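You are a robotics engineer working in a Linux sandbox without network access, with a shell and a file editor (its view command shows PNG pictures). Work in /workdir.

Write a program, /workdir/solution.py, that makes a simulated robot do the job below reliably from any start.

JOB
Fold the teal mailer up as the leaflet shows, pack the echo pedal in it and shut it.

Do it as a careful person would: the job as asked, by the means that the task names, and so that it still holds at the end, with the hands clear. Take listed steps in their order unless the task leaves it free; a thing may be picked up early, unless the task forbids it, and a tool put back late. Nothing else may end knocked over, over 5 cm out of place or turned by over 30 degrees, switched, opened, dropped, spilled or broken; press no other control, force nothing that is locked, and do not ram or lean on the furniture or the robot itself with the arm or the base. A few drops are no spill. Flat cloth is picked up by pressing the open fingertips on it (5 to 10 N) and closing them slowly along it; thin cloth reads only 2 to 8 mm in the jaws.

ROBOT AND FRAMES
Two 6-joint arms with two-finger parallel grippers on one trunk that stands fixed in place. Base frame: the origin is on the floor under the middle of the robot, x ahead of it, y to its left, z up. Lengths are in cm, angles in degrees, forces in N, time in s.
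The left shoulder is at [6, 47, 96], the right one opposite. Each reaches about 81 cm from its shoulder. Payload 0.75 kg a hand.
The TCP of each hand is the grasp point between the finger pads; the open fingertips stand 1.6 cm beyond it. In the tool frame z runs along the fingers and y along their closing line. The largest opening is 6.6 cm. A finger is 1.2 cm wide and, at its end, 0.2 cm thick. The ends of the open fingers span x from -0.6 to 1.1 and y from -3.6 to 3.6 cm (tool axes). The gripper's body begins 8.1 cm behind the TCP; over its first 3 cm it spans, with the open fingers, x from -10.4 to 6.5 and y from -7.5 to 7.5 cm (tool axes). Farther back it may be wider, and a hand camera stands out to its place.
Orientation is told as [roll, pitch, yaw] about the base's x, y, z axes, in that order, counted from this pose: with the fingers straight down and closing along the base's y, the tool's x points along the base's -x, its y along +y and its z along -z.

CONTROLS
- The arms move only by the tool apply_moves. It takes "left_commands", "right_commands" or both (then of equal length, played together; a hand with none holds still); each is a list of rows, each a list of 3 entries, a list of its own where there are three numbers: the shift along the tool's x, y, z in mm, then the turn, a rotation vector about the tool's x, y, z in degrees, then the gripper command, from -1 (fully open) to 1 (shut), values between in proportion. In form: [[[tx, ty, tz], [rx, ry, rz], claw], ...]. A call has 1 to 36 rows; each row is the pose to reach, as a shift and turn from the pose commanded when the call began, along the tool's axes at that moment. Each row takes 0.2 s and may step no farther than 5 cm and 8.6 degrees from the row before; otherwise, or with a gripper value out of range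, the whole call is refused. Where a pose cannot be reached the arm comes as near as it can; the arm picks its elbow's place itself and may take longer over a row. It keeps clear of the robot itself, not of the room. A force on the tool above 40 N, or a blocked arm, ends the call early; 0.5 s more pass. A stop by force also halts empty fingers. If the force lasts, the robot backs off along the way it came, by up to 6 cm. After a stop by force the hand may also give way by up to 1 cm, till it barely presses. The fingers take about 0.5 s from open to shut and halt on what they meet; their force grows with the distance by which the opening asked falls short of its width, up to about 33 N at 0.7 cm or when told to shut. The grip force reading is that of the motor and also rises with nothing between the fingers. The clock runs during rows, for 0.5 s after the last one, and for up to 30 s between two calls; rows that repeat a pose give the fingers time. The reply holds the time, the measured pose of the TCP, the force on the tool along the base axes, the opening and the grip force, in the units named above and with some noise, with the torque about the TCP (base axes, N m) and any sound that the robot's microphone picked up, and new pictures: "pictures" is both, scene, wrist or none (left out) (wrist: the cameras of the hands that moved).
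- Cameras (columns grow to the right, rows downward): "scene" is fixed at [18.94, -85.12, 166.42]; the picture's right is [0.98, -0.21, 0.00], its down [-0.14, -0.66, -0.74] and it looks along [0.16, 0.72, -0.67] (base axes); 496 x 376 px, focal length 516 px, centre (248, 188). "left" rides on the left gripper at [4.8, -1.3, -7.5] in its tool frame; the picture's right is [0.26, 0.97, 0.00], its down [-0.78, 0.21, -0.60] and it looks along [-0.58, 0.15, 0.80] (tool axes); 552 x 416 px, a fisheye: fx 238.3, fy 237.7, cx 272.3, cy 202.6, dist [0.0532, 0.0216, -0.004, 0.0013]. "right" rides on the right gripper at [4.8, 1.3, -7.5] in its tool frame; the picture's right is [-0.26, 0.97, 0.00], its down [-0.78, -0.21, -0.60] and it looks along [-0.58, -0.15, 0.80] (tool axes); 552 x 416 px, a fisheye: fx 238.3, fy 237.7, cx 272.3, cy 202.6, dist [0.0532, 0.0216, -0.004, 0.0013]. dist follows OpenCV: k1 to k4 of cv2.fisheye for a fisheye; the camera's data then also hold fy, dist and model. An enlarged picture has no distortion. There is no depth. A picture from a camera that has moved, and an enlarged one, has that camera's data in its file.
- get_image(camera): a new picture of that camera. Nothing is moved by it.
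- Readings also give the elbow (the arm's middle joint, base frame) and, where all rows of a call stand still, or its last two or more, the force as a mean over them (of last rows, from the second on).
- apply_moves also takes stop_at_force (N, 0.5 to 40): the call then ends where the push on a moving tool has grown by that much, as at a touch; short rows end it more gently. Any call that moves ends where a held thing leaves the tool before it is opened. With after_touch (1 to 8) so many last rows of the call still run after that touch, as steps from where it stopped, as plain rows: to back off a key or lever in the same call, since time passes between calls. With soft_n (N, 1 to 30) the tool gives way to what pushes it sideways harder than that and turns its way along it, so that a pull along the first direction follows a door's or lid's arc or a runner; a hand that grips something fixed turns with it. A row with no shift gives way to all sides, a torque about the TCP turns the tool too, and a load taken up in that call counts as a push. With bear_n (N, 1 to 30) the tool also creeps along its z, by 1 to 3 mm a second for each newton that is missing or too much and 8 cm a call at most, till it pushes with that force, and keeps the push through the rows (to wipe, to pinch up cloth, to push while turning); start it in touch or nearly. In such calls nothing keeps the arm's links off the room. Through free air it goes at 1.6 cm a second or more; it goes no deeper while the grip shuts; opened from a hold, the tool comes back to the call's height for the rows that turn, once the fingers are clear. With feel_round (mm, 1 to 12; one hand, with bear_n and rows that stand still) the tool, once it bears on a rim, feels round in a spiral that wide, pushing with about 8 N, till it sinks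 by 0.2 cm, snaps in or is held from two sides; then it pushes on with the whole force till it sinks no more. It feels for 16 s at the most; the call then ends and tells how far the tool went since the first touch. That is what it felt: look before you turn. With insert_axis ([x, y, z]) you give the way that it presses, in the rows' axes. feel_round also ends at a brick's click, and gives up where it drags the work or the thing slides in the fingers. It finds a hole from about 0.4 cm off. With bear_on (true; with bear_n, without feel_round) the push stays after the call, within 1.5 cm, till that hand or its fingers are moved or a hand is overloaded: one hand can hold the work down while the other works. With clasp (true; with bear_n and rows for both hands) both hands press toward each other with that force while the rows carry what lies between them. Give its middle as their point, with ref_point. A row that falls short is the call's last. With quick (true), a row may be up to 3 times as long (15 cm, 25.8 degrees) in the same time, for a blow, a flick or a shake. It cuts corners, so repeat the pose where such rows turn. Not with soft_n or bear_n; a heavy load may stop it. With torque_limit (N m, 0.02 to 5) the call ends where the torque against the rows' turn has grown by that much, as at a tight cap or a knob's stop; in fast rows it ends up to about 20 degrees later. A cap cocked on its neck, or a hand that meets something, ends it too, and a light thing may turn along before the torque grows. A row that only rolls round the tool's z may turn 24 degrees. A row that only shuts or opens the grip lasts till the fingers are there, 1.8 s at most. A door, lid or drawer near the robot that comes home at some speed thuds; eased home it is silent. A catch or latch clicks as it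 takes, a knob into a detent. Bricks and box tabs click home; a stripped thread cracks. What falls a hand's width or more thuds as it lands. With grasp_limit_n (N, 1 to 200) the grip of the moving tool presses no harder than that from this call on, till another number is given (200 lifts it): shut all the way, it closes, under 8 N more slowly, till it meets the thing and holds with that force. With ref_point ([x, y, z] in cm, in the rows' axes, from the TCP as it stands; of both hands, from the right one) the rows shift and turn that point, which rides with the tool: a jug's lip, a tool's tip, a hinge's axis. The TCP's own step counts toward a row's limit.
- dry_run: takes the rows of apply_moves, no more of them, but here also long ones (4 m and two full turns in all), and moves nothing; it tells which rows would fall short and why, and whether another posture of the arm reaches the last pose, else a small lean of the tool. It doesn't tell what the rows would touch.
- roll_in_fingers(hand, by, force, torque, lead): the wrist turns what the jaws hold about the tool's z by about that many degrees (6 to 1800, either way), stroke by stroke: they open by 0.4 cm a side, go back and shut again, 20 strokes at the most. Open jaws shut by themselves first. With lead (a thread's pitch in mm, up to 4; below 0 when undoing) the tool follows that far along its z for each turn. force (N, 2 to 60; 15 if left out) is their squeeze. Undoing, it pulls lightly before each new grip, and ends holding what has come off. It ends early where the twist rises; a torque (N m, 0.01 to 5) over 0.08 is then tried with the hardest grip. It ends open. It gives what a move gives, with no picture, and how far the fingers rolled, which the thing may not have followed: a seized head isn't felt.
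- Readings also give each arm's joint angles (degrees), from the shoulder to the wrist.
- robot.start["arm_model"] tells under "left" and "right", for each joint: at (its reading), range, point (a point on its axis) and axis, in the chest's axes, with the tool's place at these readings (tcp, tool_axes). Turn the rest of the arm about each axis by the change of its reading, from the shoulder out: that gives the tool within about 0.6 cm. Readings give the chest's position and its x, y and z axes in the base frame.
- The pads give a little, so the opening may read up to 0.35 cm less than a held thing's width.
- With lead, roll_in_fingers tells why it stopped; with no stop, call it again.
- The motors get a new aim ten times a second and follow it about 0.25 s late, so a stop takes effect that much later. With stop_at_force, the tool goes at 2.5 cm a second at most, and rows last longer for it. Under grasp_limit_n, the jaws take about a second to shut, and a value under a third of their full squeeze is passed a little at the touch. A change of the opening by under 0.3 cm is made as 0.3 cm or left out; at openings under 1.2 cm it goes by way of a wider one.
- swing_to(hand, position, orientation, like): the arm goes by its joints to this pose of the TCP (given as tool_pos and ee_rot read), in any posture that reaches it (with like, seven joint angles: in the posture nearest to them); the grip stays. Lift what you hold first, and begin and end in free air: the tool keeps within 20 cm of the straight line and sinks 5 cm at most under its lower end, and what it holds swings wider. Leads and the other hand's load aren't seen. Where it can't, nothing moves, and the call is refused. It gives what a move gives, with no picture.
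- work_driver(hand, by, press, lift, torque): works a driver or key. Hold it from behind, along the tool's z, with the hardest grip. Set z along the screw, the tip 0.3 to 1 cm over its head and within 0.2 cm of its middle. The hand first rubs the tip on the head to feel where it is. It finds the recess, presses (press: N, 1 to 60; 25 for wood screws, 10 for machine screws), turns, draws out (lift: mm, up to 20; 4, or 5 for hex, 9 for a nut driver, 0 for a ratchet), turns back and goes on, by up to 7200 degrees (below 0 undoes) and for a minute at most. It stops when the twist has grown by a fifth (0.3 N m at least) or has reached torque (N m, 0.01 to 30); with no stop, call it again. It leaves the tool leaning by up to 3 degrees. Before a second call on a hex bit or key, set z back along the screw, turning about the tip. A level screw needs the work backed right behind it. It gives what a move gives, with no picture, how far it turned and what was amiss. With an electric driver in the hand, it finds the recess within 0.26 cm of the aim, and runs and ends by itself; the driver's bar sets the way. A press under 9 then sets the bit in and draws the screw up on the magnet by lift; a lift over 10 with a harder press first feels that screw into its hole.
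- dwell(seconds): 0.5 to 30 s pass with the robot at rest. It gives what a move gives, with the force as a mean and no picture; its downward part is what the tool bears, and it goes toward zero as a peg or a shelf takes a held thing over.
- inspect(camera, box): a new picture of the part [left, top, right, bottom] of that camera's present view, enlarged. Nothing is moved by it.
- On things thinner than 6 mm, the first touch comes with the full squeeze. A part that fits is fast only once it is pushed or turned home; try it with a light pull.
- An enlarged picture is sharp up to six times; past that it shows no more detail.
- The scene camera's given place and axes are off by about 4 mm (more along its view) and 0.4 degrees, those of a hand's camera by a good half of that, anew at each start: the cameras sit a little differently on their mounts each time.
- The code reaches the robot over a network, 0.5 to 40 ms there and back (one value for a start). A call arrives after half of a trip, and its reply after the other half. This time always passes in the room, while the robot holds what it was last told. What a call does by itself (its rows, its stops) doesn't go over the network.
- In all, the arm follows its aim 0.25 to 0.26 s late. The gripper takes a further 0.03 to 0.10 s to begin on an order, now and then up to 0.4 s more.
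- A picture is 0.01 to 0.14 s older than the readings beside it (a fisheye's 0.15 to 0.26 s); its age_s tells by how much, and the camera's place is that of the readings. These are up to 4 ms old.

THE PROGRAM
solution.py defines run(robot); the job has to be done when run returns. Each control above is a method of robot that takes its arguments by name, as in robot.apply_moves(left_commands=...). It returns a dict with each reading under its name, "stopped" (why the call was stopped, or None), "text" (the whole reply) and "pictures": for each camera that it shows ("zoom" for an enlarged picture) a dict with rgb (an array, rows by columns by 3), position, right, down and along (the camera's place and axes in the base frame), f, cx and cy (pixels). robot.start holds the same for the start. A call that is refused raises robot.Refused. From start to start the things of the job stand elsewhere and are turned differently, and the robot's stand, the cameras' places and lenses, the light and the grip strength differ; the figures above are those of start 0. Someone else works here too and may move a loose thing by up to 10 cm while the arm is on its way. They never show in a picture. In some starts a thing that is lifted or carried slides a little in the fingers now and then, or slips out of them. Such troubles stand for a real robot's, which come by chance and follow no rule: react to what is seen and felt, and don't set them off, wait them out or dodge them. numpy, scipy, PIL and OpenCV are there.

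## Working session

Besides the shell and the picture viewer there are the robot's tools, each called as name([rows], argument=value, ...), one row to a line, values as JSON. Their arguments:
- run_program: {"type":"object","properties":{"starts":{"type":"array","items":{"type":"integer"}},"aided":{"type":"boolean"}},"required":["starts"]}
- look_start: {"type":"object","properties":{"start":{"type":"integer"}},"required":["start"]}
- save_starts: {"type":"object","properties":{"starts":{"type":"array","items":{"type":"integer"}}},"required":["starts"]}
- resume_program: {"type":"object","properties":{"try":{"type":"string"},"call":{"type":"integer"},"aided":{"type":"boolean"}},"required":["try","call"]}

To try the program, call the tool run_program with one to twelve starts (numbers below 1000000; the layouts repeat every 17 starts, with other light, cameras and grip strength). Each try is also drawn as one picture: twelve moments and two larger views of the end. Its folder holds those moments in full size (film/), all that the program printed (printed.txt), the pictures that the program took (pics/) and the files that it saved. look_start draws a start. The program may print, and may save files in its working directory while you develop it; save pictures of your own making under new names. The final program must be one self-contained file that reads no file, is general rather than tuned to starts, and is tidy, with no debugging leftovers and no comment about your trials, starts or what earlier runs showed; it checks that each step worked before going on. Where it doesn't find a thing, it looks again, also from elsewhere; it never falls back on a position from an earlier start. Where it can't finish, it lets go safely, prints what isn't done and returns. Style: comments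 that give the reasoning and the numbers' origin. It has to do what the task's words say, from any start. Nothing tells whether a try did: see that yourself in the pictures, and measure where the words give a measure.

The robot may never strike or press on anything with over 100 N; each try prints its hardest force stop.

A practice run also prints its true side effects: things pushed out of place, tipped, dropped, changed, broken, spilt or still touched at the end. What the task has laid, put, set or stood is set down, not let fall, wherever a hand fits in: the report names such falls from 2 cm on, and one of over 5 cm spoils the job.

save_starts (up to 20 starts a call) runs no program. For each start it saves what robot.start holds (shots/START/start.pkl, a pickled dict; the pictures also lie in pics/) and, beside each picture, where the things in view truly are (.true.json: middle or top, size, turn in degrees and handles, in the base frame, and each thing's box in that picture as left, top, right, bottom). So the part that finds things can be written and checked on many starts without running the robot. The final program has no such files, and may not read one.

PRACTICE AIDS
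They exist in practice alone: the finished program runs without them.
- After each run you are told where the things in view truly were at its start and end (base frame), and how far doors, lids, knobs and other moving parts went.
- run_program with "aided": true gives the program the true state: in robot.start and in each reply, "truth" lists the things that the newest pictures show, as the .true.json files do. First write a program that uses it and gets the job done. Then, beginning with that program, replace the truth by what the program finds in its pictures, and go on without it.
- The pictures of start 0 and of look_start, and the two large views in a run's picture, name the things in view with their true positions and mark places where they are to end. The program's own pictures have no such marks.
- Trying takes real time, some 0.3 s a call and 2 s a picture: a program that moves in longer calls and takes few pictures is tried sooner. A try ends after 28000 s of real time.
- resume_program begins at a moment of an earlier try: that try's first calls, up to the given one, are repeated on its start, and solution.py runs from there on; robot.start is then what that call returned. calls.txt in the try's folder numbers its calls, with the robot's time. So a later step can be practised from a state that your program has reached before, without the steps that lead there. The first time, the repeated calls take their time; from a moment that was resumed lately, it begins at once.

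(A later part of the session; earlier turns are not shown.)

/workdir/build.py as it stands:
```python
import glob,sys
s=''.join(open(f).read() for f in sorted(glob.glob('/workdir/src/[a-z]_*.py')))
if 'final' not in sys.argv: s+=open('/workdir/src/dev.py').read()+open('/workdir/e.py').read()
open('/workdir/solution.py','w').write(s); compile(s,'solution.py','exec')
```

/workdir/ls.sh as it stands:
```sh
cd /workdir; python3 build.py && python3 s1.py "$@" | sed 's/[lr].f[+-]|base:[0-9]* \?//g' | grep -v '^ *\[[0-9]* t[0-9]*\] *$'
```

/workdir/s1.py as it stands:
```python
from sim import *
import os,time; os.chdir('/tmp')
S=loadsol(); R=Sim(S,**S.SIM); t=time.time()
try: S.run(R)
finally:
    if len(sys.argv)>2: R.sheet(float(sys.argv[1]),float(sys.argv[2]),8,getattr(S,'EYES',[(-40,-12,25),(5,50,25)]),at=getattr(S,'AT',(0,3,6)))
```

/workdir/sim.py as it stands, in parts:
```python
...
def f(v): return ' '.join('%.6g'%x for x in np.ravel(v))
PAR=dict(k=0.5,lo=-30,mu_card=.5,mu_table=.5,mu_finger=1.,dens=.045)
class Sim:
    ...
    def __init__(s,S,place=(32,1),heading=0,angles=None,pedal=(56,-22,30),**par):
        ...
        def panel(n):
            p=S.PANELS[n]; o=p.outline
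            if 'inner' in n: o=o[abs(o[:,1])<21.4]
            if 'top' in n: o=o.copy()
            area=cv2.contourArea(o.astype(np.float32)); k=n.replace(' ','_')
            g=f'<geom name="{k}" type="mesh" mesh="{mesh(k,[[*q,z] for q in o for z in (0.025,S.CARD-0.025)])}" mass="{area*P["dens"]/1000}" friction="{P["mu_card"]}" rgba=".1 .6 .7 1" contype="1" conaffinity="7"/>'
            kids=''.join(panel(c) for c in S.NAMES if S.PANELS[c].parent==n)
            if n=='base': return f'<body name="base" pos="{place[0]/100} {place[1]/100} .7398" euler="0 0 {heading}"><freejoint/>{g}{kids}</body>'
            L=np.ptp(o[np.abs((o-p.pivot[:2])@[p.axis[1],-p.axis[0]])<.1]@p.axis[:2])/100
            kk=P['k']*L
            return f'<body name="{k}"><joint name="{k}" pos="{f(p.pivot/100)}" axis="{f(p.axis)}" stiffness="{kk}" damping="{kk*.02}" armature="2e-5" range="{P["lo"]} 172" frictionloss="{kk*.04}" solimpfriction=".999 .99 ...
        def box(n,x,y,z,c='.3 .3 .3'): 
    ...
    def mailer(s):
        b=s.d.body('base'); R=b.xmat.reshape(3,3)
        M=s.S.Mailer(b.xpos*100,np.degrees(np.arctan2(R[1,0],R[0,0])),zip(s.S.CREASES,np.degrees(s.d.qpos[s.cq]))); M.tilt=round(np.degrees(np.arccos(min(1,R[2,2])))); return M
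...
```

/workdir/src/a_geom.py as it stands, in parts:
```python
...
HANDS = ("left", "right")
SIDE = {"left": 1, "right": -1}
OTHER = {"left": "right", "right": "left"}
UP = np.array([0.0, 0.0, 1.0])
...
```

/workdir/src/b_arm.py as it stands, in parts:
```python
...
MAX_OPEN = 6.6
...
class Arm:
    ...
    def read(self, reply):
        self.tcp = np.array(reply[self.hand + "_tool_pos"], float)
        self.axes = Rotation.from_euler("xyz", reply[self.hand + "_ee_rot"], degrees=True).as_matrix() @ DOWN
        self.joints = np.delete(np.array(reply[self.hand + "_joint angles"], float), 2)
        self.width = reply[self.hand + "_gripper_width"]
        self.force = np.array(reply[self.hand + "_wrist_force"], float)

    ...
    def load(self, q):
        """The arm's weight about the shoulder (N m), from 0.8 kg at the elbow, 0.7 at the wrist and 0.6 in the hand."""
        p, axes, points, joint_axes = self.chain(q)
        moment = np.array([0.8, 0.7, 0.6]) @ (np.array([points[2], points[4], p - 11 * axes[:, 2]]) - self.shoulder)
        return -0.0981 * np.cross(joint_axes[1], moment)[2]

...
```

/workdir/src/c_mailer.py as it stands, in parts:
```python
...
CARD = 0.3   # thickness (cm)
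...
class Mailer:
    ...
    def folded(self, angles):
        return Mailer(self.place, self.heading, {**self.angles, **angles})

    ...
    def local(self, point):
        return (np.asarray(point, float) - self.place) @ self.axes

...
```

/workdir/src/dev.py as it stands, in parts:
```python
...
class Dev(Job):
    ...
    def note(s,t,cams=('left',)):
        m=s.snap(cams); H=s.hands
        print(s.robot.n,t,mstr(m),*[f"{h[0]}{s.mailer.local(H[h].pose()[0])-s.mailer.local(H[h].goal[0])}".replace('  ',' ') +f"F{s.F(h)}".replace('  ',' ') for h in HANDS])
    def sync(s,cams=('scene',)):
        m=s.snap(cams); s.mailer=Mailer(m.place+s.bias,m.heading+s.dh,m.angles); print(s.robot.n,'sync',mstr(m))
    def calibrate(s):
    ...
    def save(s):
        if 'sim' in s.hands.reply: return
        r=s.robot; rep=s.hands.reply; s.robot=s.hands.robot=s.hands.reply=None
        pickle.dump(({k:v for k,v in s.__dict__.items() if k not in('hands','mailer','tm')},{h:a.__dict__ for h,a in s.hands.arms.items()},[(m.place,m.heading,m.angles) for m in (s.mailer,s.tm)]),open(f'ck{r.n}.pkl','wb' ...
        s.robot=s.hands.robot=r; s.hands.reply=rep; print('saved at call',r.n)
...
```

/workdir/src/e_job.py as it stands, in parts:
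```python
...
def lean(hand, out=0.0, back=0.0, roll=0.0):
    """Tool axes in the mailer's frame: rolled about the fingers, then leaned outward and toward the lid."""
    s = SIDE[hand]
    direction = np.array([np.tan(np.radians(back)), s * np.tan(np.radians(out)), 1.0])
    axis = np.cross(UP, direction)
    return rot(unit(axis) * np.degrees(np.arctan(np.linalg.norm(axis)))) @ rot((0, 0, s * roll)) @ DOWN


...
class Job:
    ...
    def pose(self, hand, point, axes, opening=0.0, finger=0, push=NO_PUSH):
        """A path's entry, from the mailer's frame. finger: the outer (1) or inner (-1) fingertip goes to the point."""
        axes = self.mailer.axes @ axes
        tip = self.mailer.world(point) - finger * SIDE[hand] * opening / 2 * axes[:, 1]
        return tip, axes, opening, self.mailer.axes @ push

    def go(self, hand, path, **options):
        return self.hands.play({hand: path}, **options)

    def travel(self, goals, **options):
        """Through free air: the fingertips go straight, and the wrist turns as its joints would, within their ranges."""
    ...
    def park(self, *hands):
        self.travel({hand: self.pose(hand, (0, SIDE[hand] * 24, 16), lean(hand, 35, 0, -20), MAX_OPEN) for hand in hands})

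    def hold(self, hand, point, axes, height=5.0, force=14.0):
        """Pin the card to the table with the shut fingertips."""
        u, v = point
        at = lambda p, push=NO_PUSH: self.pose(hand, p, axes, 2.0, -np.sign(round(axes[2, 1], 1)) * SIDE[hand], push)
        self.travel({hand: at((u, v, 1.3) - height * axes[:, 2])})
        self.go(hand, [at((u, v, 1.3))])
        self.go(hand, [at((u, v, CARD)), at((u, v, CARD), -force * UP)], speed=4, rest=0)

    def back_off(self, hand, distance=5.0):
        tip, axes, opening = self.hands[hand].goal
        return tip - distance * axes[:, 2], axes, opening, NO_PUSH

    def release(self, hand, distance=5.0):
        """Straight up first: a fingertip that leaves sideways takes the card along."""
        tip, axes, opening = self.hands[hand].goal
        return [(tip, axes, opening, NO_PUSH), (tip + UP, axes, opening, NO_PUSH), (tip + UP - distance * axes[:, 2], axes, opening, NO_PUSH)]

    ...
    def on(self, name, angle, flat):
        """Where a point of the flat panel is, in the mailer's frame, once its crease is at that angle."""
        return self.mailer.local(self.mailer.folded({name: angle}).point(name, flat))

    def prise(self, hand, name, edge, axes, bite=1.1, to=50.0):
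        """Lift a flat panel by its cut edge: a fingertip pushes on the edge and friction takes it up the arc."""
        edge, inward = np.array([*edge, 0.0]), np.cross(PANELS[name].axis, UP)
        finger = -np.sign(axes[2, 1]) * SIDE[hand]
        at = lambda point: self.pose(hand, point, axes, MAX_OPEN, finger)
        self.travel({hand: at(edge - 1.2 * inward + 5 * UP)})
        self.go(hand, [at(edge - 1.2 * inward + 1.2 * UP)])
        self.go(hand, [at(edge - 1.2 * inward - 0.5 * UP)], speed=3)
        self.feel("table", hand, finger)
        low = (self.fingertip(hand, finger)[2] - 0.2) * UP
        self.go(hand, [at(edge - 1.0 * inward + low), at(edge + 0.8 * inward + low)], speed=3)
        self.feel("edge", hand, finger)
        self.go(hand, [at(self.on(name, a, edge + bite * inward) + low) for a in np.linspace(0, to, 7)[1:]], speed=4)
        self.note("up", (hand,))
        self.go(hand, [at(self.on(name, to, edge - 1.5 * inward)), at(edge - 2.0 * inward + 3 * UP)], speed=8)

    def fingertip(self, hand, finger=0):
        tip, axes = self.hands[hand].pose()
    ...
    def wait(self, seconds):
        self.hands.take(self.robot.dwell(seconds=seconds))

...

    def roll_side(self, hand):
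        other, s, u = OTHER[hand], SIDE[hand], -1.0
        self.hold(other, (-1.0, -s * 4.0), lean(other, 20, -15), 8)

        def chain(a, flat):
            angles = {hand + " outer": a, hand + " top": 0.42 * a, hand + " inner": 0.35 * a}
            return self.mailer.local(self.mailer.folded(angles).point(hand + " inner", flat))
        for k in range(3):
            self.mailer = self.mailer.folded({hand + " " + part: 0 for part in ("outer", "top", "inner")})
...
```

```bash
cd /workdir && cat runs/025_start10/printed.txt | cut -c1-260; python3 -c "
import json
d=json.load(open('shots/10/pics/000_scene.true.json'))
for t in (d if isinstance(d,list) else d.get('things',d)): print(t)
" | cut -c1-420
```

```text
56 sync [41.20 4.58 h-12.8] front3? back83? l.fe1 l.be3 r.fe1 r.be-4
saved at call 56
   62 table [-8.33 16.21  0.11] [-10   2   8]
   63 edge [-8.   14.92  0.12] [-4  7  2]
65 up [41.20 4.59 h-12.7] back76 l.fe51 l.be3 r.fe1 r.be-4 l[0.13 0.16 0.02]F[-1 1 -1] r[-0.1 -0.2  0.15]F[-1 -3 17]
67 sync [41.20 4.59 h-12.7] back76 l.fe22 l.be3 r.fe1 r.be-4
72 clamped [41.29 4.47 h-13.4] back76 l.fe46 l.be3 r.fe1 r.be-4 l[ 0.02 -0.03 0.03]F[-3 1 -2] r[-0.04 -0.21 0.16]F[-1 -3 15]
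77 flat [41.71 4.40 h-10.9 TILT2] front144 back77 l.O2 l.fe-24 l.be3 r.fe-17 r.be-4? l[ 0.24 -0.08 0.58]F[-2 -1 4] r[-0.06 -0.06 -0.07]F[1 2 0]
82 sync [41.87 4.68 h-8.8] front144? back77? l.O1 l.fe3 l.be3 r.fe-5 r.be-4
saved at call 82
89 sync [42.02 8.50 h-2.3] front144? back77? l.fe3 l.be3 r.fe-5 r.be-4
saved at call 89
97 left back ear [42.01 8.50 h-2.3] front84 back72 l.fe3 l.be156 r.fe-5 r.be-4 l[-0.11 0.07 -0.14]F[-1 0 0] r[ 0.06 -0.14 0.04]F[-3 -2 14]
105 left front ear [42.18 8.40 h-2.9] front84 back72 l.fe3 l.be90 r.W1 r.fe-5 r.be-4 l[ 0.32 -0.17 0.76]F[ 1 -1 3] r[ 0.11 -0.26 0.06]F[-2 -3 13]
111 sync [42.38 8.80 h-4.0] front84? back72? l.fe3 l.be90 r.W1 r.fe-5 r.be-4
saved at call 111
119 right back ear [42.39 8.78 h-4.0] front84 back71 l.fe3 l.be90 r.W1 r.fe-5 r.be162 l[0.1 0.28 0.02]F[ 2 1 12] r[-0.09 -0.12 -0.14]F[ 1 1 -2]
127 right front ear [42.52 8.77 h-3.4] front80 back71 l.fe3 l.be90 r.W1 r.I1 r.fe154 r.be94 l[0.11 0.28 0.02]F[ 1 1 13] r[ 0.17 -0.15 0.11]F[4 6 0]
133 sync [42.52 8.75 h-3.4] front80? back71? l.fe3 l.be90 r.W1 r.I1 r.fe90 r.be94
saved at call 133
   139 table [-1.05 22.52  0.07] [-1  4 11]
   140 edge [-0.76 21.4   0.07] [-4  8  6]
142 up [42.59 8.85 h-3.4] front77 back71 l.O3 l.W25 l.I14 l.fe3 l.be90 r.W1 r.I1? r.fe90 r.be94 l[ 0.12 0.51 -0.09]F[ 1 2 -2] r[ 0.13 -0.08 0.25]F[-3 -5 15]
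145 sync [42.50 8.89 h-2.9] front77 back71 l.W6 l.I-1 l.fe3 l.be90 r.W1 r.I1 r.fe90 r.be94
   148 table [-1.08 22.51  0.07] [-9  3  9]
   149 edge [-0.77 20.95  0.06] [-1  3  1]
151 up [42.51 8.89 h-2.8] front77 back71 l.O3 l.W27 l.I13 l.fe3 l.be90 r.W1 r.I1? r.fe90 r.be94 l[ 0.1  0.42 -0.07]F[-1 3 -2] r[ 0.09 -0.05 0.24]F[-2 -3 15]
154 sync [42.51 8.89 h-2.9] front77 back71 l.W8 l.I-1 l.fe3 l.be90 r.W1 r.I1 r.fe90 r.be94
157 lifted [42.47 8.89 h-2.6] front77 back71 l.W24 l.I-1 l.fe3 l.be90 r.W1 r.I1? r.fe90 r.be94 l[-0.04 0.09 -0.1 ]F[ 4 -1 -2] r[ 0.08 -0.05 0.24]F[ 0 -2 15]
159 rest [42.48 8.90 h-2.6] front77 back71 l.W24 l.I-1 l.fe3 l.be90 r.W1 r.I1 r.fe90 r.be94 l[-0.16 -0.01 -0.1 ]F[-3 -1 0] r[ 0.08 -0.05 0.24]F[ 0 -3 14]
161 over [42.48 8.90 h-2.7] front77 back71 l.W66 l.I5 l.fe3 l.be90 r.W1 r.I1? r.fe90 r.be94 l[ 0.01 0.04 -0.06]F[-2 0 0] r[ 0.08 -0.05 0.24]F[ 0 -2 15]
165 down [42.52 8.95 h-2.6] front77 back71 l.W66 l.I5 l.fe3 l.be90 r.W1? r.I1 r.fe89 r.be94 l[-0.08 0.14 -0.06]F[ 1 0 -1] r[ 0.  0.06 -0.05]F[-1 0 -2]
168 pinched [42.52 8.95 h-2.6] front77 back71 l.W66 l.I5 l.fe3 l.be90 r.W1 r.I1 r.fe89 r.be94? l[-0.04 0.03 0.01]F[1 0 0] r[ 0.03 0.06 -0. ]F[ 0 -1 -2]
171 done [42.51 8.94 h-2.6] front77 back71 l.W66 l.I5 l.fe3 l.be90 r.W1 r.I1 r.fe89? r.be94? l[-0.14 0.01 -0.26]F[-1 1 -1] r[0.03 0.07 0.02]F[ 0 0 -1]
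173 sync [42.52 8.95 h-2.6] front77? back71? l.W66 l.I5 l.fe3 l.be90 r.W1 r.I1 r.fe89 r.be94
saved at call 173
{'name': 'teal mailer', 'centre': [31.6, -4.0, 74.1], 'size': [19.6, 11.8, 0.3], 'yaw': -71.0, 'tilt': 0, 'foot_top_z': [74.0, 74.3], 'box': [156, 238, 277, 317]}
{'name': 'echo pedal', 'centre': [60.5, -25.0, 76.1], 'size': [4.4, 9.4, 4.3], 'yaw': 32.0, 'tilt': 0, 'foot_top_z': [74.0, 78.3], 'box': [366, 217, 416, 245]}
{'name': 'teal mailer inside', 'top': [32.0, -3.9, 74.3], 'size': [15.2, 9.1], 'yaw': -71.0}
{'name': 'teal mailer left back ear', 'centre': [35.7, 10.2, 74.1], 'handles': [[34.6, 12.1, 74.1]], 'moves': 'turns', 'axis': [0.95, 0.33, 0.0], 'pivot': [36.7, 7.8, 74.1], 'now': 0.0, 'shut_open': [90.0, 0.0], 'box': [161, 216, 195, 237]}
{'name': 'teal mailer left outer wall', 'centre': [27.5, 7.9, 74.1], 'moves': 'turns', 'axis': [0.95, 0.33, 0.0], 'pivot': [28.4, 5.3, 74.1], 'now': -0.0, 'shut_open': [90.0, 0.0], 'box': [130, 230, 182, 286]}
{'name': 'teal mailer left wall top', 'centre': [26.5, 10.8, 74.1], 'moves': 'turns', 'axis': [0.95, 0.33, 0.0], 'pivot': [26.6, 10.5, 74.1], 'now': 0.0, 'shut_open': [90.0, 0.0], 'box': [128, 231, 157, 276]}
{'name': 'teal mailer left inner wall', 'centre': [25.5, 13.7, 74.1], 'handles': [[24.8, 15.5, 74.1]], 'moves': 'turns', 'axis': [0.95, 0.33, 0.0], 'pivot': [26.4, 11.2, 74.1], 'now': 0.0, 'shut_open': [90.0, 0.0], 'box': [107, 225, 154, 275]}
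{'name': 'teal mailer left lid wing', 'centre': [44.4, 11.8, 74.1], 'handles': [[45.1, 13.9, 74.1]], 'moves': 'turns', 'axis': [0.95, 0.33, 0.0], 'pivot': [44.8, 9.8, 74.1], 'now': 0.0, 'shut_open': [90.0, 0.0], 'box': [189, 184, 218, 219]}
{'name': 'teal mailer back wall', 'centre': [39.8, -1.2, 74.1], 'moves': 'turns', 'axis': [0.33, -0.95, 0.0], 'pivot': [37.2, -2.1, 74.1], 'now': -0.0, 'shut_open': [90.0, 0.0], 'box': [184, 218, 284, 264]}
{'name': 'teal mailer lid', 'centre': [47.8, 1.6, 74.1], 'moves': 'turns', 'axis': [0.33, -0.95, 0.0], 'pivot': [42.4, -0.3, 74.1], 'now': -0.0, 'shut_open': [90.0, 0.0], 'box': [199, 182, 295, 242]}
{'name': 'teal mailer left front ear', 'centre': [19.6, 4.7, 74.1], 'handles': [[19.3, 6.8, 74.1]], 'moves': 'turns', 'axis': [0.95, 0.33, 0.0], 'pivot': [20.2, 2.1, 74.1], 'now': -0.0, 'shut_open': [90.0, 0.0], 'box': [135, 280, 157, 294]}
{'name': 'teal mailer right inner wall', 'centre': [37.7, -21.7, 74.1], 'handles': [[38.3, -23.5, 74.1]], 'moves': 'turns', 'axis': [-0.95, -0.33, 0.0], 'pivot': [36.8, -19.1, 74.1], 'now': 0.0, 'shut_open': [90.0, 0.0], 'box': [291, 275, 335, 334]}
{'name': 'teal mailer right wall top', 'centre': [36.7, -18.8, 74.1], 'moves': 'turns', 'axis': [-0.95, -0.33, 0.0], 'pivot': [36.6, -18.5, 74.1], 'now': 0.0, 'shut_open': [90.0, 0.0], 'box': [287, 274, 307, 326]}
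{'name': 'teal mailer front wall', 'centre': [23.4, -6.8, 74.1], 'moves': 'turns', 'axis': [-0.33, 0.95, 0.0], 'pivot': [26.0, -5.9, 74.1], 'now': 0.0, 'shut_open': [90.0, 0.0], 'box': [153, 286, 255, 344]}
{'name': 'teal mailer right outer wall', 'centre': [35.7, -15.9, 74.1], 'moves': 'turns', 'axis': [-0.95, -0.33, 0.0], 'pivot': [34.8, -13.3, 74.1], 'now': -0.0, 'shut_open': [90.0, 0.0], 'box': [257, 265, 305, 327]}
{'name': 'teal mailer right front ear', 'centre': [27.5, -18.2, 74.1], 'handles': [[28.5, -20.0, 74.1]], 'moves': 'turns', 'axis': [-0.95, -0.33, 0.0], 'pivot': [26.4, -15.8, 74.1], 'now': -0.0, 'shut_open': [90.0, 0.0], 'box': [245, 318, 283, 347]}
```

```bash
cd /workdir && ls runs/025_start10/film runs/025_start10/pics | head -60; ls start0/pics
```

```text
runs/025_start10/film:
00_86s.png
01_98s.png
02_108s.png
03_131s.png
04_157s.png
05_169s.png
06_206s.png
07_224s.png
08_269s.png
09_295s.png
10_322s.png
11_340s.png

runs/025_start10/pics:
067_scene.json
067_scene.png
076_scene.json
076_scene.png
087_left.json
087_left.png
089_left.json
089_left.png
095_left.json
095_left.png
102_left.json
102_left.png
107_left.json
107_left.png
108_scene.json
108_scene.png
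116_scene.json
116_scene.png
125_left.json
125_left.png
135_left.json
135_left.png
142_scene.json
142_scene.png
151_right.json
151_right.png
160_right.json
160_right.png
167_scene.json
167_scene.png
176_left.json
176_left.png
179_left.json
179_left.png
180_scene.json
180_scene.png
186_left.json
186_left.png
188_left.json
188_left.png
189_scene.json
189_scene.png
192_left.json
192_left.png
194_left.json
000_left.json
000_left.png
000_right.json
000_right.png
000_scene.json
000_scene.png
```

View /workdir/runs/025_start10/film.png

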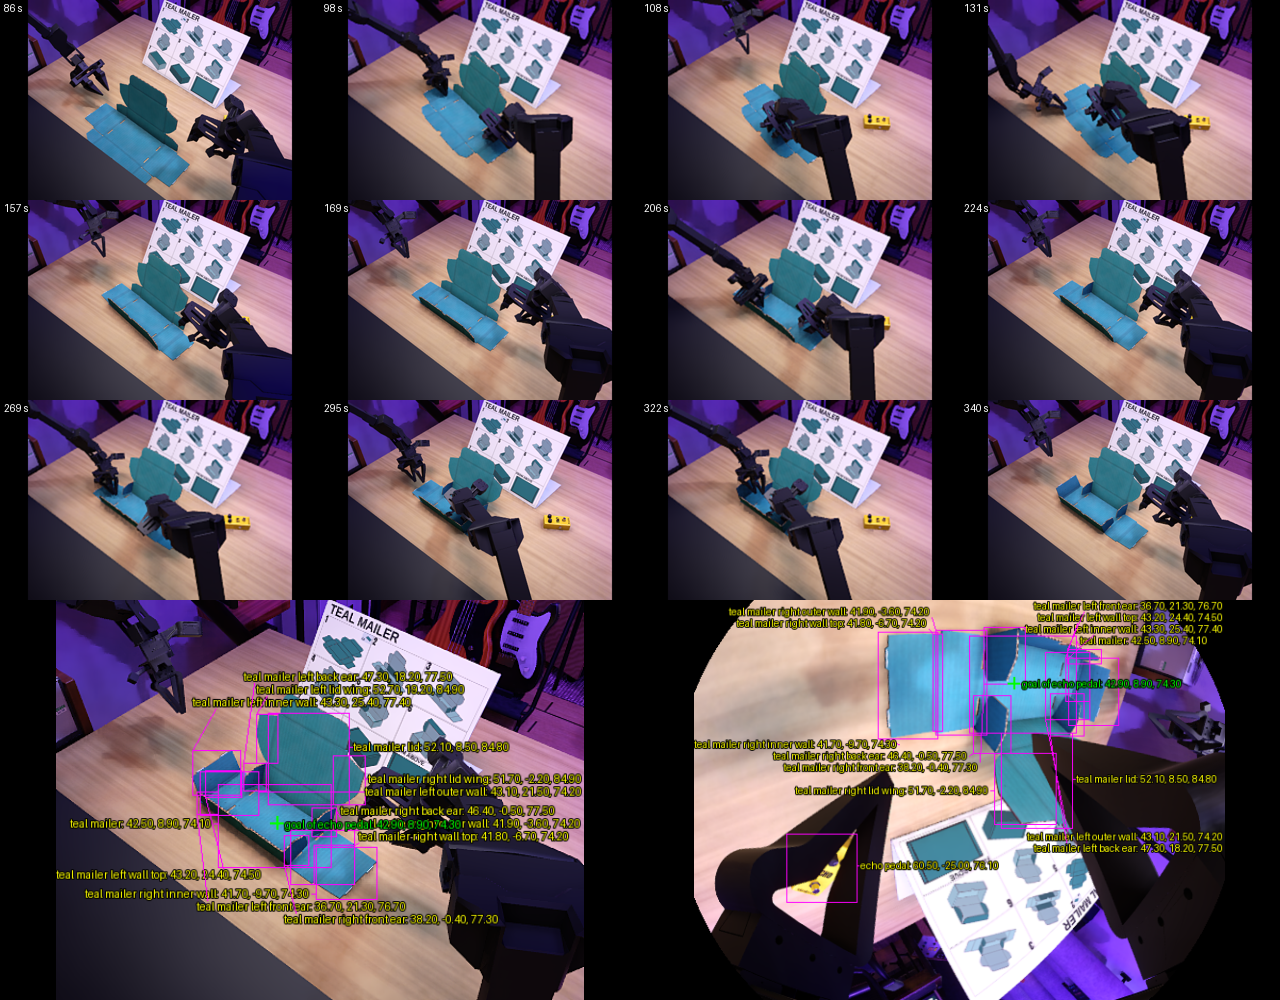

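```bash
cd /workdir
python3 - <<'E'
import re
s=open('src/e_job.py').read()
s=s[:s.index("    def roll_side(self, hand):")]
s=s.replace('''        self.note("up", (hand,))
        self.go(hand, [at(self.on(name, to, edge - 1.5 * inward)), at(edge - 2.0 * inward + 3 * UP)], speed=8)
''','''        self.note("up", (hand,))
        if leave:
            self.go(hand, [at(self.on(name, to, edge - 1.5 * inward)), at(edge - 2.0 * inward + 3 * UP)], speed=8)
''').replace("bite=1.1, to=50.0):","bite=1.1, to=50.0, leave=True):")
s=s.replace('''    def hold(self''','''    def look(self):
        self.travel({hand: self.pose(hand, (-5, SIDE[hand] * 13, 19), lean(hand, 33, -3, -10), MAX_OPEN) for hand in HANDS})
        self.sync()

    def hold(self''')
s+='''    def raise_side(self, hand):
        other, s, u = OTHER[hand], SIDE[hand], -1.3
        self.hold(other, (u, -s * 2.0), lean(other, 10, 0, 180), 10)
        self.prise(hand, hand + " inner", (u, s * 21.33), lean(hand, 28, 0, 180), leave=False)

        def at(outer, inner, opening=0.0, out=0.0):
            """inner: the inner wall's slope."""
            angles = {hand + " outer": outer, hand + " top": 0.7 * (inner - outer), hand + " inner": 0.3 * (inner - outer)}
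            point = self.mailer.local(self.mailer.folded(angles).point(hand + " inner", (u, s * (18.6 + out), CARD / 2)))
            return self.pose(hand, point, lean(hand, 90 - inner, 0, 180), opening, -1)
        self.go(hand, [at(5, 50, MAX_OPEN), at(5, 50), at(5, 50)], speed=4)
        self.note("clamped", (hand,))
        self.go(hand, [at(a, np.interp(a, (5, 88), (50, 86))) for a in np.linspace(5, 88, 8)[1:]], speed=5)
        self.wait(3)
        self.note("carried", (hand,))
        self.go(hand, [at(70, 72), at(55, 58), at(55, 58, 2.0), at(55, 58, 2.0, 5)], speed=6)
        self.note("rest", (hand,))

    def roll_side(self, hand):
        other, s, u = OTHER[hand], SIDE[hand], -1.3
        at = lambda v, z, out, opening: self.pose(hand, (u, s * v, z), lean(hand, out, 0, 180), opening, -1)
        self.go(hand, [at(23, 8, 50, 2), at(23, 2, 60, 2)], speed=12)
        # (outer fingertip's v and height, lean, opening)
        steps = [(18, 1.5, 60, 2), (14.5, 2.0, 60, 3.0), (12.3, 3.4, 60, 4.5), (10.3, 4.2, 60, 5.3), (10.1, 4.3, 45, 5.3), (10.1, 4.3, 30, 5.0)]
        for k in (0, 2, 4):
            self.go(hand, [at(*step) for step in steps[k:k + 2]], speed=5)
            self.note("over", (hand,))
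        self.go(other, self.release(other, 10))
        self.park(other)
        self.note("free", (hand,))
        steps = [(10.1, 4.3, 15, 4.7), (10.1, 4.2, 3, 4.5), (10.1, 3.0, 2, 3.9), (10.1, 2.3, 1, 2.8)]
        for k in (0, 2):
            self.go(hand, [at(*step) for step in steps[k:k + 2]], speed=4)
            self.note("down", (hand,))
        self.go(hand, [at(9.95, 1.9, 0, w) for w in (1.8, 1.0, 0.5, 0.5)], speed=4)
        self.wait(1)
        self.note("pinched", (hand,))
        self.go(hand, [self.pose(hand, (u, s * 9.5, 1.9), lean(hand, 0, 0, 180), 3.0)])
        self.go(hand, [self.back_off(hand, 9)])
'''
open('src/e_job.py','w').write(s)
d=open('src/dev.py').read()
d=d.replace("def sync(s,cams=('scene',)):","def sync(s,cams=('scene','left','right')):")
open('src/dev.py','w').write(d)
m=open('sim.py').read()
m=m.replace("kk=P['k']*L\n","kk=P['k']*L*(P['top'] if 'top' in n else 1)\n").replace("dens=.045)","dens=.045,top=.35)")
open('sim.py','w').write(m)
E
cat > e.py <<'E'
SIM=dict(place=(42.5,8.9),heading=-2,angles={'back':75,'front':80,'left back ear':90,'right back ear':90,'left front ear':90,'right front ear':90})
def steps(J):
    if 'sim' in J.hands.reply: J.calibrate(); J.park(*HANDS)
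    else: J.load('025_start10',173)
    J.look()
    for h in HANDS[::-1]:
        J.raise_side(h); J.roll_side(h); J.look(); J.save()
E
time sh ls.sh
```

```text
4 sync [42.50 8.90 h-2.0] front80 back73 l.fe90 l.be90 r.fe90 r.be90
   [9 t24] r LIMIT slack18 q[  40.   30. -170.]
   [10 t25] r.f+|table:12 r LIMIT slack18 q[  40.   30. -180.] r LIMIT slack17 q[  40.   30. -180.]
   10 table [ -1.14 -22.48   0.1 ] [0 0 0]
   [11 t27] r.f+|table:13 r.f+|right_inner:5 r LIMIT slack16 q[  40.   30. -170.] r LIMIT slack17 q[  40.   30. -180.] r LIMIT slack17 q[  40.   30. -170.]
   11 edge [ -1.19 -20.9    0.14] [ 1 -1  0]
   [12 t29] r.f+|right_inner:2
12 up [42.50 8.94 h-2.0] front80 back71 lid-3 l.fe90 l.be90 r.O49 r.W-31 r.I-30 r.fe90 r.be90 l[-0.06 0.08 -0.02]F[ 0 0 12] r[ 0.12 -0.26 -0.07]F[ 0 -2 0]
   [13 t30] r.f+|right_inner:39 r.f-|right_inner:38 r LIMIT slack16 q[  50.   30. -180.]
  STOP 13 force
GIVEUP force
real	0m4.399s
user	0m4.270s
sys	0m0.141s
```

```bash
cd /workdir && python3 - <<'E'
s=open('src/e_job.py').read()
s=s.replace("lean(hand, 28, 0, 180), leave=False)","lean(hand, 28), leave=False)")
s=s.replace("lean(hand, 90 - inner, 0, 180), opening, -1)","lean(hand, 90 - inner), opening, 1)")
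s=s.replace("np.interp(a, (5, 88), (50, 86))) for a in np.linspace(5, 88, 8)[1:]]","np.interp(a, (5, 82), (50, 80))) for a in np.linspace(5, 82, 8)[1:]]")
s=s.replace("at = lambda v, z, out, opening: self.pose(hand, (u, s * v, z), lean(hand, out, 0, 180), opening, -1)","at = lambda v, z, out, opening: self.pose(hand, (u, s * v, z), lean(hand, out, np.interp(out, (3, 30), (-17, 0))), opening, 1)")
s=s.replace("lean(hand, 0, 0, 180), 3.0)","lean(hand, 0, -17), 3.0)")
open('src/e_job.py','w').write(s)
m=open('sim.py').read()
m=m.replace('''range="{P["lo"]} 172"''','''range="{-1 if 'top' in n or 'inner' in n else P["lo"]} 172"''')
open('sim.py','w').write(m)
E
time sh ls.sh
```

```text
4 sync [42.50 8.90 h-2.0] front80 back73 l.fe90 l.be90 r.fe90 r.be90
   [10 t21] r.f-|table:12
   10 table [ -1.18 -22.45   0.1 ] [0 0 0]
   [11 t23] r.f-|table:11 r.f-|right_inner:7
   11 edge [ -1.03 -21.27   0.1 ] [-1 -7  0]
   [12 t25] r.f-|right_inner:16
12 up [42.72 9.39 h-1.2] front80 back69 lid-4 l.fe90 l.be90 r.O16 r.W-2 r.I-2 r.fe90 r.be90 l[ 0.18 0.34 -0.03]F[ 0 4 16] r[ 0.88 -1.62 -0.53]F[ 0 -11  3]
   [13 t27] r.f-|right_inner:28 r.f+|right_inner:28
13 clamped [42.74 9.41 h-1.0] front80 back69 lid-4 l.fe90 l.be90 r.O11 r.W20 r.I14 r.fe90 r.be90 l[ 0.17 0.29 -0.02]F[ 2 0 13] r[-0.07 0.39 0.26]F[-1 0 0]
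   [14 t31] r.f+|right_inner:28 r.f-|right_inner:29
   [15 t32] r.f+|right_inner:27 r.f-|right_inner:27
15 carried [42.69 9.26 h-1.3] front80 back71 lid-3 l.fe90 l.be90 r.O75 r.W9 r.I1 r.fe90 r.be90 l[ 0.07 0.16 -0.02]F[ 1 0 10] r[-0.22 -0.04 -0.13]F[-2 -1 0]
   [16 t34] r.f+|right_inner:27 r.f-|right_inner:27
16 rest [42.68 9.26 h-1.4] front80 back70 lid-3 l.fe90 l.be90 r.O41 r.W8 r.I8 r.fe90 r.be90 l[ 0.05 0.14 -0.02]F[ 0 0 10] r[0.02 0.05 0.02]F[0 0 0]
   [18 t39] r.f+|right_top:0 r.rail~table=0.7
18 over [42.68 9.25 h-1.4] front80 back70 lid-3 l.fe90 l.be90 r.O53 r.W11 r.I6 r.fe90 r.be90 l[ 0.04 0.13 -0.02]F[ 0 0 10] r[-0.02 -0.1 -0.1 ]F[0 0 0]
   [19 t42] r.f+|right_top:0 r.f+|right_inner:0 r.f-|right_outer:1
19 over [42.68 9.26 h-1.4] front80 back70 lid-3 l.fe90 l.be90 r.O78 r.W47 r.I11 r.fe90 r.be90 l[ 0.04 0.13 -0.02]F[ 0 0 10] r[ 0.02 -0.13 -0.14]F[ 0 -1 0]
   [20 t44] r.f-|right_outer:1 r.f+|right_inner:1 right_back_ear|right_inner:2
20 over [42.67 9.26 h-1.4] front80 back71 lid-3 l.fe90 l.be90 r.O82 r.W64 r.I25 r.fe90 r.be90 l[ 0.04 0.13 -0.02]F[ 0 0 10] r[ 0.  -0.08 -0.09]F[ 0 -1 1]
   [21 t46] right_back_ear|right_inner:2 r.f-|right_outer:1 r.f+|right_inner:1
   [22 t52] right_back_ear|right_inner:1 r.f+|right_inner:0
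22 free [42.70 9.50 h-1.7] front80 back72 lid-3 l.fe90 l.be90 r.O79 r.W68 r.I24 r.fe90 r.be88 l[ 0.01 -0.03 -0.04]F[0 0 0] r[-0.  -0.08 -0.09]F[0 0 0]
   [23 t54] right_back_ear|right_inner:13 r.f-|right_outer:0 r.f+|right_inner:3
23 down [42.91 9.17 h-1.5] front80 back76 lid-3 l.fe90 l.be90 r.O88 r.W51 r.I62 r.fe90 r.be97 l[ 0.01 -0.03 -0.04]F[0 0 0] r[0.15 0.18 0.49]F[0 0 2]
   [24 t56] right_back_ear|right_inner:7 r.f+|right_inner:2 r.f-|right_outer:2 right_back_ear|right_outer:1 right_back_ear|right_top:9
24 down [42.78 8.96 h0.1] front80 back79 lid-1 l.fe90 l.be90 r.O87 r.W70 r.I82 r.fe88 r.be88 l[ 0.01 -0.03 -0.04]F[0 0 0] r[0.14 0.05 0.18]F[0 0 0]
   [25 t57] right_front_ear|right_outer:1 right_front_ear|right_inner:5 right_back_ear|right_outer:1 right_back_ear|right_top:24 right_back_ear|right_inner:11 r.f-|right_outer:14 r.f+|right_inner:14 right_front_ear|right_top:4 click right
   [26 t58] right_front_ear|right_top:1 right_front_ear|right_inner:5 right_back_ear|right_outer:1 right_back_ear|right_top:2 right_back_ear|right_inner:5 r.f-|right_outer:14 r.f+|right_inner:14 right_front_ear|right_outer:0
26 pinched [43.09 8.95 h-1.8] front83 back83 l.fe90 l.be90 r.O89 r.W84 r.I97 r.fe89 r.be89 l[ 0.01 -0.03 -0.04]F[0 0 0] r[0.11 0.18 0.29]F[0 0 0]
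   [27 t59] right_front_ear|right_top:2 right_front_ear|right_inner:3 right_back_ear|right_top:3 right_back_ear|right_inner:3 r.f-|right_outer:11 r.f+|right_inner:12
   [28 t61] right_front_ear|right_top:2 right_front_ear|right_inner:0 right_back_ear|right_top:2 right_back_ear|right_inner:1
   [29 t63] right_front_ear|right_top:1 right_front_ear|right_inner:0 right_back_ear|right_top:1 right_back_ear|right_inner:0
29 sync [43.08 8.92 h-1.8] front84 back84 lid-2 l.fe90 l.be90 r.O89 r.W93 r.I85 r.fe89 r.be89
   [30 t69] right_front_ear|right_top:1 right_front_ear|right_inner:0 right_back_ear|right_top:1 right_back_ear|right_inner:0 r LIMIT slack0 q[  10.   90. -110.] r LIMIT slack0 q[  10.   90. -120.]
   [31 t71] right_front_ear|right_top:1 right_front_ear|right_inner:0 right_back_ear|right_top:1 right_back_ear|right_inner:0 r LIMIT slack0 q[  10.   80. -120.]
   [32 t73] right_front_ear|right_top:1 right_front_ear|right_inner:0 right_back_ear|right_top:1 right_back_ear|right_inner:1 base|right_inner:1 r LIMIT slack0 q[  10.   80. -120.]
   [33 t74] base|right_inner:1 right_back_ear|right_top:1 right_back_ear|right_inner:1
   [34 t76] base|right_inner:1 right_front_ear|right_top:0 right_back_ear|right_top:1 right_back_ear|right_inner:1
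   [35 t77] base|right_inner:1 right_front_ear|right_top:0 right_back_ear|right_top:1 right_back_ear|right_inner:1 l.f+|table:16
   35 table [-1.3  22.46  0.1 ] [-5  2  5]
   [36 t79] l.f+|table:12 base|right_inner:1 right_front_ear|right_top:0 right_back_ear|right_top:1 right_back_ear|right_inner:1
   36 edge [-1.11 21.51  0.1 ] [-4 10 11]
   [37 t81] l.f+|table:11 base|right_inner:1 right_back_ear|right_top:1 right_back_ear|right_inner:1 l.f+|left_inner:11
37 up [43.15 7.93 h1.6] front85 back85 lid-1 l.O16 l.W-1 l.I-1 l.fe90 l.be90 r.O89 r.W97 r.I81 r.fe89 r.be89 l[ 0.4  1.06 -0.11]F[0 7 2] r[-0.69 -2.05 -0.06]F[-2 -5 11]
   [38 t83] base|right_inner:1 right_front_ear|right_top:0 right_front_ear|right_inner:0 right_back_ear|right_top:1 right_back_ear|right_inner:1 l.f+|left_inner:23 l.f-|left_inner:13
38 clamped [43.26 7.03 h2.2] front85 back85 lid-1 l.O3 l.fe90 l.be90 r.O89 r.W97 r.I81 r.fe89 r.be89 l[0.15 0.17 0.19]F[0 0 0] r[-0.43 -2.25 -0.06]F[ 0 -3 10]
   [39 t87] base|right_inner:1 right_front_ear|right_top:0 right_front_ear|right_inner:0 right_back_ear|right_top:1 right_back_ear|right_inner:1
   [40 t88] base|right_inner:0 right_front_ear|right_top:0 right_front_ear|right_inner:0 right_back_ear|right_top:1 right_back_ear|right_inner:0
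40 carried [43.02 7.21 h3.4] front85 back85 lid-1 l.O2 l.fe90 l.be90 r.O89 r.W97 r.I81 r.fe89 r.be89 l[-0.02 0.03 -0.03]F[0 0 0] r[-0.67 -1.98 -0.04]F[ 1 -2 16]
   [41 t91] base|right_inner:0 right_front_ear|right_top:0 right_front_ear|right_inner:0 right_back_ear|right_top:1 right_back_ear|right_inner:0
41 rest [42.89 7.27 h3.9] front85 back85 lid-1 l.O2 l.fe90 l.be90 r.O89 r.W97 r.I81 r.fe89 r.be89 l[-0.  -0.03 -0.08]F[0 0 0] r[-0.81 -1.88 -0.04]F[ 1 -2 16]
   [42 t93] right_front_ear|right_top:0 right_front_ear|right_inner:0 right_back_ear|right_top:1 right_back_ear|right_inner:0
   [43 t96] base|right_inner:0 right_front_ear|right_top:0 right_front_ear|right_inner:0 right_back_ear|right_top:1 right_back_ear|right_inner:1 l.rail~table=0.7
43 over [42.68 7.33 h4.4] front85 back85 lid-1 l.O3 l.fe90 l.be90 r.O89 r.W97 r.I81 r.fe89 r.be89 l[-0.02 0.04 -0.01]F[0 0 0] r[-1.  -1.76 -0.04]F[-1 -1 9]
   [44 t98] base|right_inner:0 right_front_ear|right_top:0 right_front_ear|right_inner:0 right_back_ear|right_top:1 right_back_ear|right_inner:0
44 over [42.61 7.32 h4.3] front85 back85 lid-2 l.O2 l.fe90 l.be90 r.O89 r.W97 r.I81 r.fe89 r.be89 l[-0.01 0.04 -0.02]F[0 0 0] r[-1.06 -1.72 -0.04]F[-1 -3 25]
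   [45 t100] base|right_inner:0 right_front_ear|right_top:0 right_front_ear|right_inner:0 right_back_ear|right_top:1 right_back_ear|right_inner:1
45 over [42.48 7.29 h4.4] front85 back85 lid-1 l.O3 l.fe90 l.be90 r.O89 r.W97 r.I81 r.fe89 r.be89 l[-0.05 0.03 -0.01]F[0 0 0] r[-1.13 -1.68 -0.05]F[ 0 -1 14]
   [46 t103] base|right_inner:0 right_front_ear|right_top:0 right_front_ear|right_inner:0 right_back_ear|right_top:1 right_back_ear|right_inner:1 r LIMIT slack0 q[  10.   90. -120.] r LIMIT slack0 q[  10.   80. -120.]
   [47 t108] base|right_inner:0 right_front_ear|right_top:0 right_front_ear|right_inner:0 right_back_ear|right_top:1 right_back_ear|right_inner:0 r LIMIT slack0 q[  10.   90. -120.]
47 free [42.49 7.31 h4.4] front85 back85 l.O4 l.fe90 l.be90 r.O89 r.W97 r.I81 r.fe89 r.be89 l[-0.05 0.03 -0.01]F[0 0 0] r[ 0.01 0.05 -0. ]F[0 0 0]
   [48 t110] right_front_ear|right_top:0 right_front_ear|right_inner:0 right_back_ear|right_top:1 right_back_ear|right_inner:0 l.dummy~flap=0.1
48 down [42.50 7.18 h4.0] front85 back85 lid1 l.O3 l.fe90 l.be90 r.O89 r.W97 r.I81 r.fe89 r.be89 l[-0.  0.02 -0.01]F[0 0 0] r[ 0.01 0.05 -0. ]F[0 0 0]
   [49 t112] right_front_ear|right_top:0 right_front_ear|right_inner:0 right_back_ear|right_top:1 right_back_ear|right_inner:0 l.dummy~flap=0.6 l.dummy~lid=0.7
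49 down [42.50 7.18 h4.0] front85 back85 l.O3 l.fe90 l.be90 r.O89 r.W97 r.I81 r.fe89 r.be89 l[-0.01 -0.01 -0. ]F[0 0 0] r[ 0.01 0.05 -0. ]F[0 0 0]
   [50 t113] base|right_inner:0 right_front_ear|right_top:0 right_front_ear|right_inner:0 right_back_ear|right_top:1 right_back_ear|right_inner:0 l.dummy~lid=0.6 l.dummy~flap=0.6
   [51 t114] base|right_inner:0 right_front_ear|right_inner:0 right_back_ear|right_top:1 right_back_ear|right_inner:0 l.dummy~lid=0.7 l.dummy~flap=0.8
51 pinched [42.47 7.34 h3.8] front85 back85 l.O3 l.fe72 l.be74 r.O89 r.W97 r.I81 r.fe89 r.be89 l[ 0.02 -0.16 0.06]F[0 0 0] r[ 0.01 0.05 -0. ]F[0 0 0]
   [52 t115] base|right_inner:0 right_front_ear|right_top:0 right_front_ear|right_inner:0 right_back_ear|right_top:1 right_back_ear|right_inner:0 l.dummy~lid=0.6 l.dummy~flap=0.7 l.dummy~left_wing=0.9
   [53 t117] right_front_ear|right_top:0 right_front_ear|right_inner:0 right_back_ear|right_top:1 right_back_ear|right_inner:0 l.dummy~lid=0.6 l.dummy~flap=0.7 l.dummy~left_wing=0.9
   [54 t119] right_front_ear|right_top:0 right_front_ear|right_inner:0 right_back_ear|right_top:1 right_back_ear|right_inner:0
54 sync [42.44 7.37 h3.8] front85 back85 l.O4 l.fe88 l.be88 r.O89 r.W97 r.I81 r.fe89 r.be89
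real	0m32.375s
user	0m32.496s
sys	0m0.051s
```

```bash
cd /workdir && sed -i "s/range=\"{-1 if 'top' in n or 'inner' in n else P\[\"lo\"\]} 172\"/range=\"{P[\"lo\"]} 172\"/" sim.py && grep -c "else P" sim.py; sed -i 's/HANDS\[::-1\]:/HANDS[1:]:/' e.py && python3 build.py
```

```text
0
```

resume_program(try="025_start10", call=173, aided=true)

```text
start 10: the program ran to its end; ended at 405 s after 43 calls; force stops 0; side effects: none; picture: runs/026_start10/film.png
truly, at the start (base frame, cm): teal mailer middle [31.6, -4.0, 74.1], turned -71.0 degrees; echo pedal middle [60.5, -25.0, 76.1], turned 32.0 degrees; teal mailer inside top [32.0, -3.9, 74.3], turned -71.0 degrees; teal mailer left back ear middle [35.7, 10.2, 74.1], turned to 0.0 degrees (shut 90.0, open 0.0); teal mailer left outer wall middle [27.5, 7.9, 74.1], turned to -0.0 degrees (shut 90.0, open 0.0); teal mailer left wall top middle [26.5, 10.8, 74.1], turned to 0.0 degrees (shut 90.0, open 0.0); teal mailer left inner wall middle [25.5, 13.7, 74.1], turned to 0.0 degrees (shut 90.0, open 0.0); teal mailer left lid wing middle [44.4, 11.8, 74.1], turned to 0.0 degrees (shut 90.0, open 0.0); teal mailer back wall middle [39.8, -1.2, 74.1], turned to -0.0 degrees (shut 90.0, open 0.0); teal mailer lid middle [47.8, 1.6, 74.1], turned to -0.0 degrees (shut 90.0, open 0.0); teal mailer left front ear middle [19.6, 4.7, 74.1], turned to -0.0 degrees (shut 90.0, open 0.0); teal mailer right inner wall middle [37.7, -21.7, 74.1], turned to 0.0 degrees (shut 90.0, open 0.0); teal mailer right wall top middle [36.7, -18.8, 74.1], turned to 0.0 degrees (shut 90.0, open 0.0); teal mailer front wall middle [23.4, -6.8, 74.1], turned to 0.0 degrees (shut 90.0, open 0.0); teal mailer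 right outer wall middle [35.7, -15.9, 74.1], turned to -0.0 degrees (shut 90.0, open 0.0); teal mailer right front ear middle [27.5, -18.2, 74.1], turned to -0.0 degrees (shut 90.0, open 0.0)
truly, at the end (base frame, cm): teal mailer middle [40.8, 8.8, 74.1], turned -94.0 degrees; echo pedal middle [60.5, -25.0, 76.1], turned 32.0 degrees; teal mailer inside top [41.2, 8.8, 74.3], turned -94.0 degrees; teal mailer right inner wall middle [40.1, -2.2, 81.3], turned to 52.0 degrees (shut 90.0, open 0.0); teal mailer right wall top middle [40.0, -4.1, 79.1], turned to 26.8 degrees (shut 90.0, open 0.0); teal mailer right lid wing middle [50.1, -2.5, 84.8], turned to 0.0 degrees (shut 90.0, open 0.0); teal mailer left lid wing middle [51.5, 18.8, 84.8], turned to 0.1 degrees (shut 90.0, open 0.0); teal mailer right front ear middle [35.9, -0.4, 77.5], turned to 89.6 degrees (shut 90.0, open 0.0); teal mailer left inner wall middle [41.9, 25.3, 77.4], turned to 5.0 degrees (shut 90.0, open 0.0); teal mailer left front ear middle [35.0, 21.3, 76.7], turned to 2.7 degrees (shut 90.0, open 0.0); teal mailer right outer wall middle [40.1, -2.5, 76.5], turned to 56.3 degrees (shut 90.0, open 0.0); teal mailer right back ear middle [44.6, -0.8, 77.5], turned to 94.2 degrees (shut 90.0, open 0.0); teal mailer left back ear middle [45.9, 18.0, 77.5], turned to 89.6 degrees (shut 90.0, open 0.0); teal mailer left wall top middle [41.9, 24.2, 74.5], turned to 65.7 degrees (shut 90.0, open 0.0); teal mailer left outer wall middle [41.7, 21.4, 74.2], turned to 0.3 degrees (shut 90.0, open 0.0); teal mailer tuck flap middle [53.7, 8.0, 92.2], turned to -0.0 degrees (shut 90.0, open 0.0)
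truly, parts that move: teal mailer left back ear turns from 90 (shut) to 0 (open) degrees: 0 at the start, 0 to 155.6 on the way, 89.6 at the end; teal mailer left outer wall turns from 90 (shut) to 0 (open) degrees: -0 at the start, -0.1 to 2.7 on the way, 0.3 at the end; teal mailer left wall top turns from 90 (shut) to 0 (open) degrees: 0 at the start, 0 to 66.5 on the way, 65.7 at the end; teal mailer left inner wall turns from 90 (shut) to 0 (open) degrees: 0 at the start, -1.1 to 14.1 on the way, 5 at the end; teal mailer left lid wing turns from 90 (shut) to 0 (open) degrees: 0 at the start, 0 to 0.1 on the way, 0.1 at the end; teal mailer back wall turns from 90 (shut) to 0 (open) degrees: -0 at the start, -0 to 83 on the way, 68.9 at the end; teal mailer lid turns from 90 (shut) to 0 (open) degrees: -0 at the start, -0.3 to -0 on the way, -0.3 at the end; teal mailer left front ear turns from 90 (shut) to 0 (open) degrees: -0 at the start, -23.7 to 50.8 on the way, 2.7 at the end
177 sync [42.52 8.95 h-2.6] front77? back71? l.W66 l.I5 l.fe3 l.be90 r.W1 r.I1 r.fe89 r.be94
   183 table [ -1.39 -22.5    0.1 ] [-6 -9 14]
   184 edge [ -0.99 -21.21   0.1 ] [ -5 -11   3]
186 up [42.52 9.10 h-2.4] front77 back71 l.W66 l.I5? l.fe3 l.be90 r.O13 r.W10 r.I9 r.fe89 r.be94 l[0.05 0.15 0.03]F[ 0 1 13] r[ 0.19 -0.5 -0.41]F[-4 -5 -1]
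188 clamped [42.36 8.81 h-2.5] front77 back71 l.W66 l.I5 l.fe3 l.be90 r.O14 r.W19 r.I16 r.fe89 r.be94 l[-0.1 -0.04 0.03]F[ 0 -3 11] r[-0.23 0.47 0.11]F[ 1 7 -4]
191 carried [42.31 8.68 h-2.3 TILT1] front77 back71 l.O1 l.W66 l.I5 l.fe3 l.be90 r.O80 r.W3 r.I-1 r.fe89 r.be94 l[-0.12 -0.17 0.1 ]F[ 0 -1 13] r[-0.21 -0.38 -0.68]F[-6 -7 -6]
193 rest [42.29 8.70 h-2.4] front77 back71 l.O1 l.W66 l.I5? l.fe3 l.be90 r.O42 r.W8 r.I5 r.fe89 r.be94 l[-0.13 -0.12 0.03]F[ 0 -1 11] r[-0.03 0.  -0.06]F[5 5 0]
196 over [42.31 8.76 h-2.2] front77 back71 l.O1 l.W66 l.I5 l.fe3 l.be90 r.O59 r.W8 r.I5 r.fe89 r.be94 l[-0.12 -0.04 -0.01]F[ 1 -1 12] r[ 0.18 -0.2 -0.06]F[ 0 -4 3]
198 over [42.32 8.75 h-2.2] front77 back71 l.O1 l.W66 l.I5 l.fe3 l.be90 r.O95 r.W19 r.I11 r.fe119 r.be106 l[-0.13 -0.04 0. ]F[-1 -1 12] r[ 0.31 -0.3 -0.23]F[ 4 0 -1]
200 over [42.32 8.76 h-2.2] front74 back70 l.O1 l.W66 l.I5 l.fe3 l.be90 r.O98 r.W53 r.I15 r.fe130 r.be120 l[-0.13 -0.04 0. ]F[ 0 -1 12] r[ 0.33 -0.23 0.05]F[-1 -3 1]
203 free [42.31 9.05 h-2.3] front72 back70 l.O1? l.W66 l.I5 l.fe3? l.be90 r.O97 r.W53 r.I13 r.fe118 r.be116 l[-0.03 0.05 -0.16]F[5 0 0] r[ 0.27 -0.05 0.22]F[ 0 -1 0]
205 down [42.33 9.24 h-2.3] front71 back70 l.O1? l.W66 l.I5 l.fe3? l.be90 r.O98 r.W37 r.I55 r.fe121 r.be116 l[-0.04 0.07 -0.16]F[4 0 0] r[0.38 0.31 1.43]F[ -5 -10  6]
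207 down [42.51 9.43 h-2.1] front70 back69 l.O1? l.W66 l.I5 l.fe3? l.be90 r.O97 r.W18 r.I85 r.fe112 r.be109 l[-0.01 0.1 -0.19]F[ 4 -1 0] r[0.59 1.29 3.22]F[ 1 4 17]
210 pinched [42.52 9.51 h-2.1] front69 back68 l.O1? l.W66 l.I5 l.fe3? l.be90 r.O96 r.W10 r.I95 r.fe106 r.be105 l[-0.03 0.1 -0.19]F[4 1 0] r[0.7 1.68 4.08]F[-6 -5 23]
216 sync [40.84 8.80 h-3.7] front69? back68? l.W66 l.I5 l.fe3 l.be90 r.O56 r.W27 r.I52 r.fe90 r.be94
saved at call 216
```

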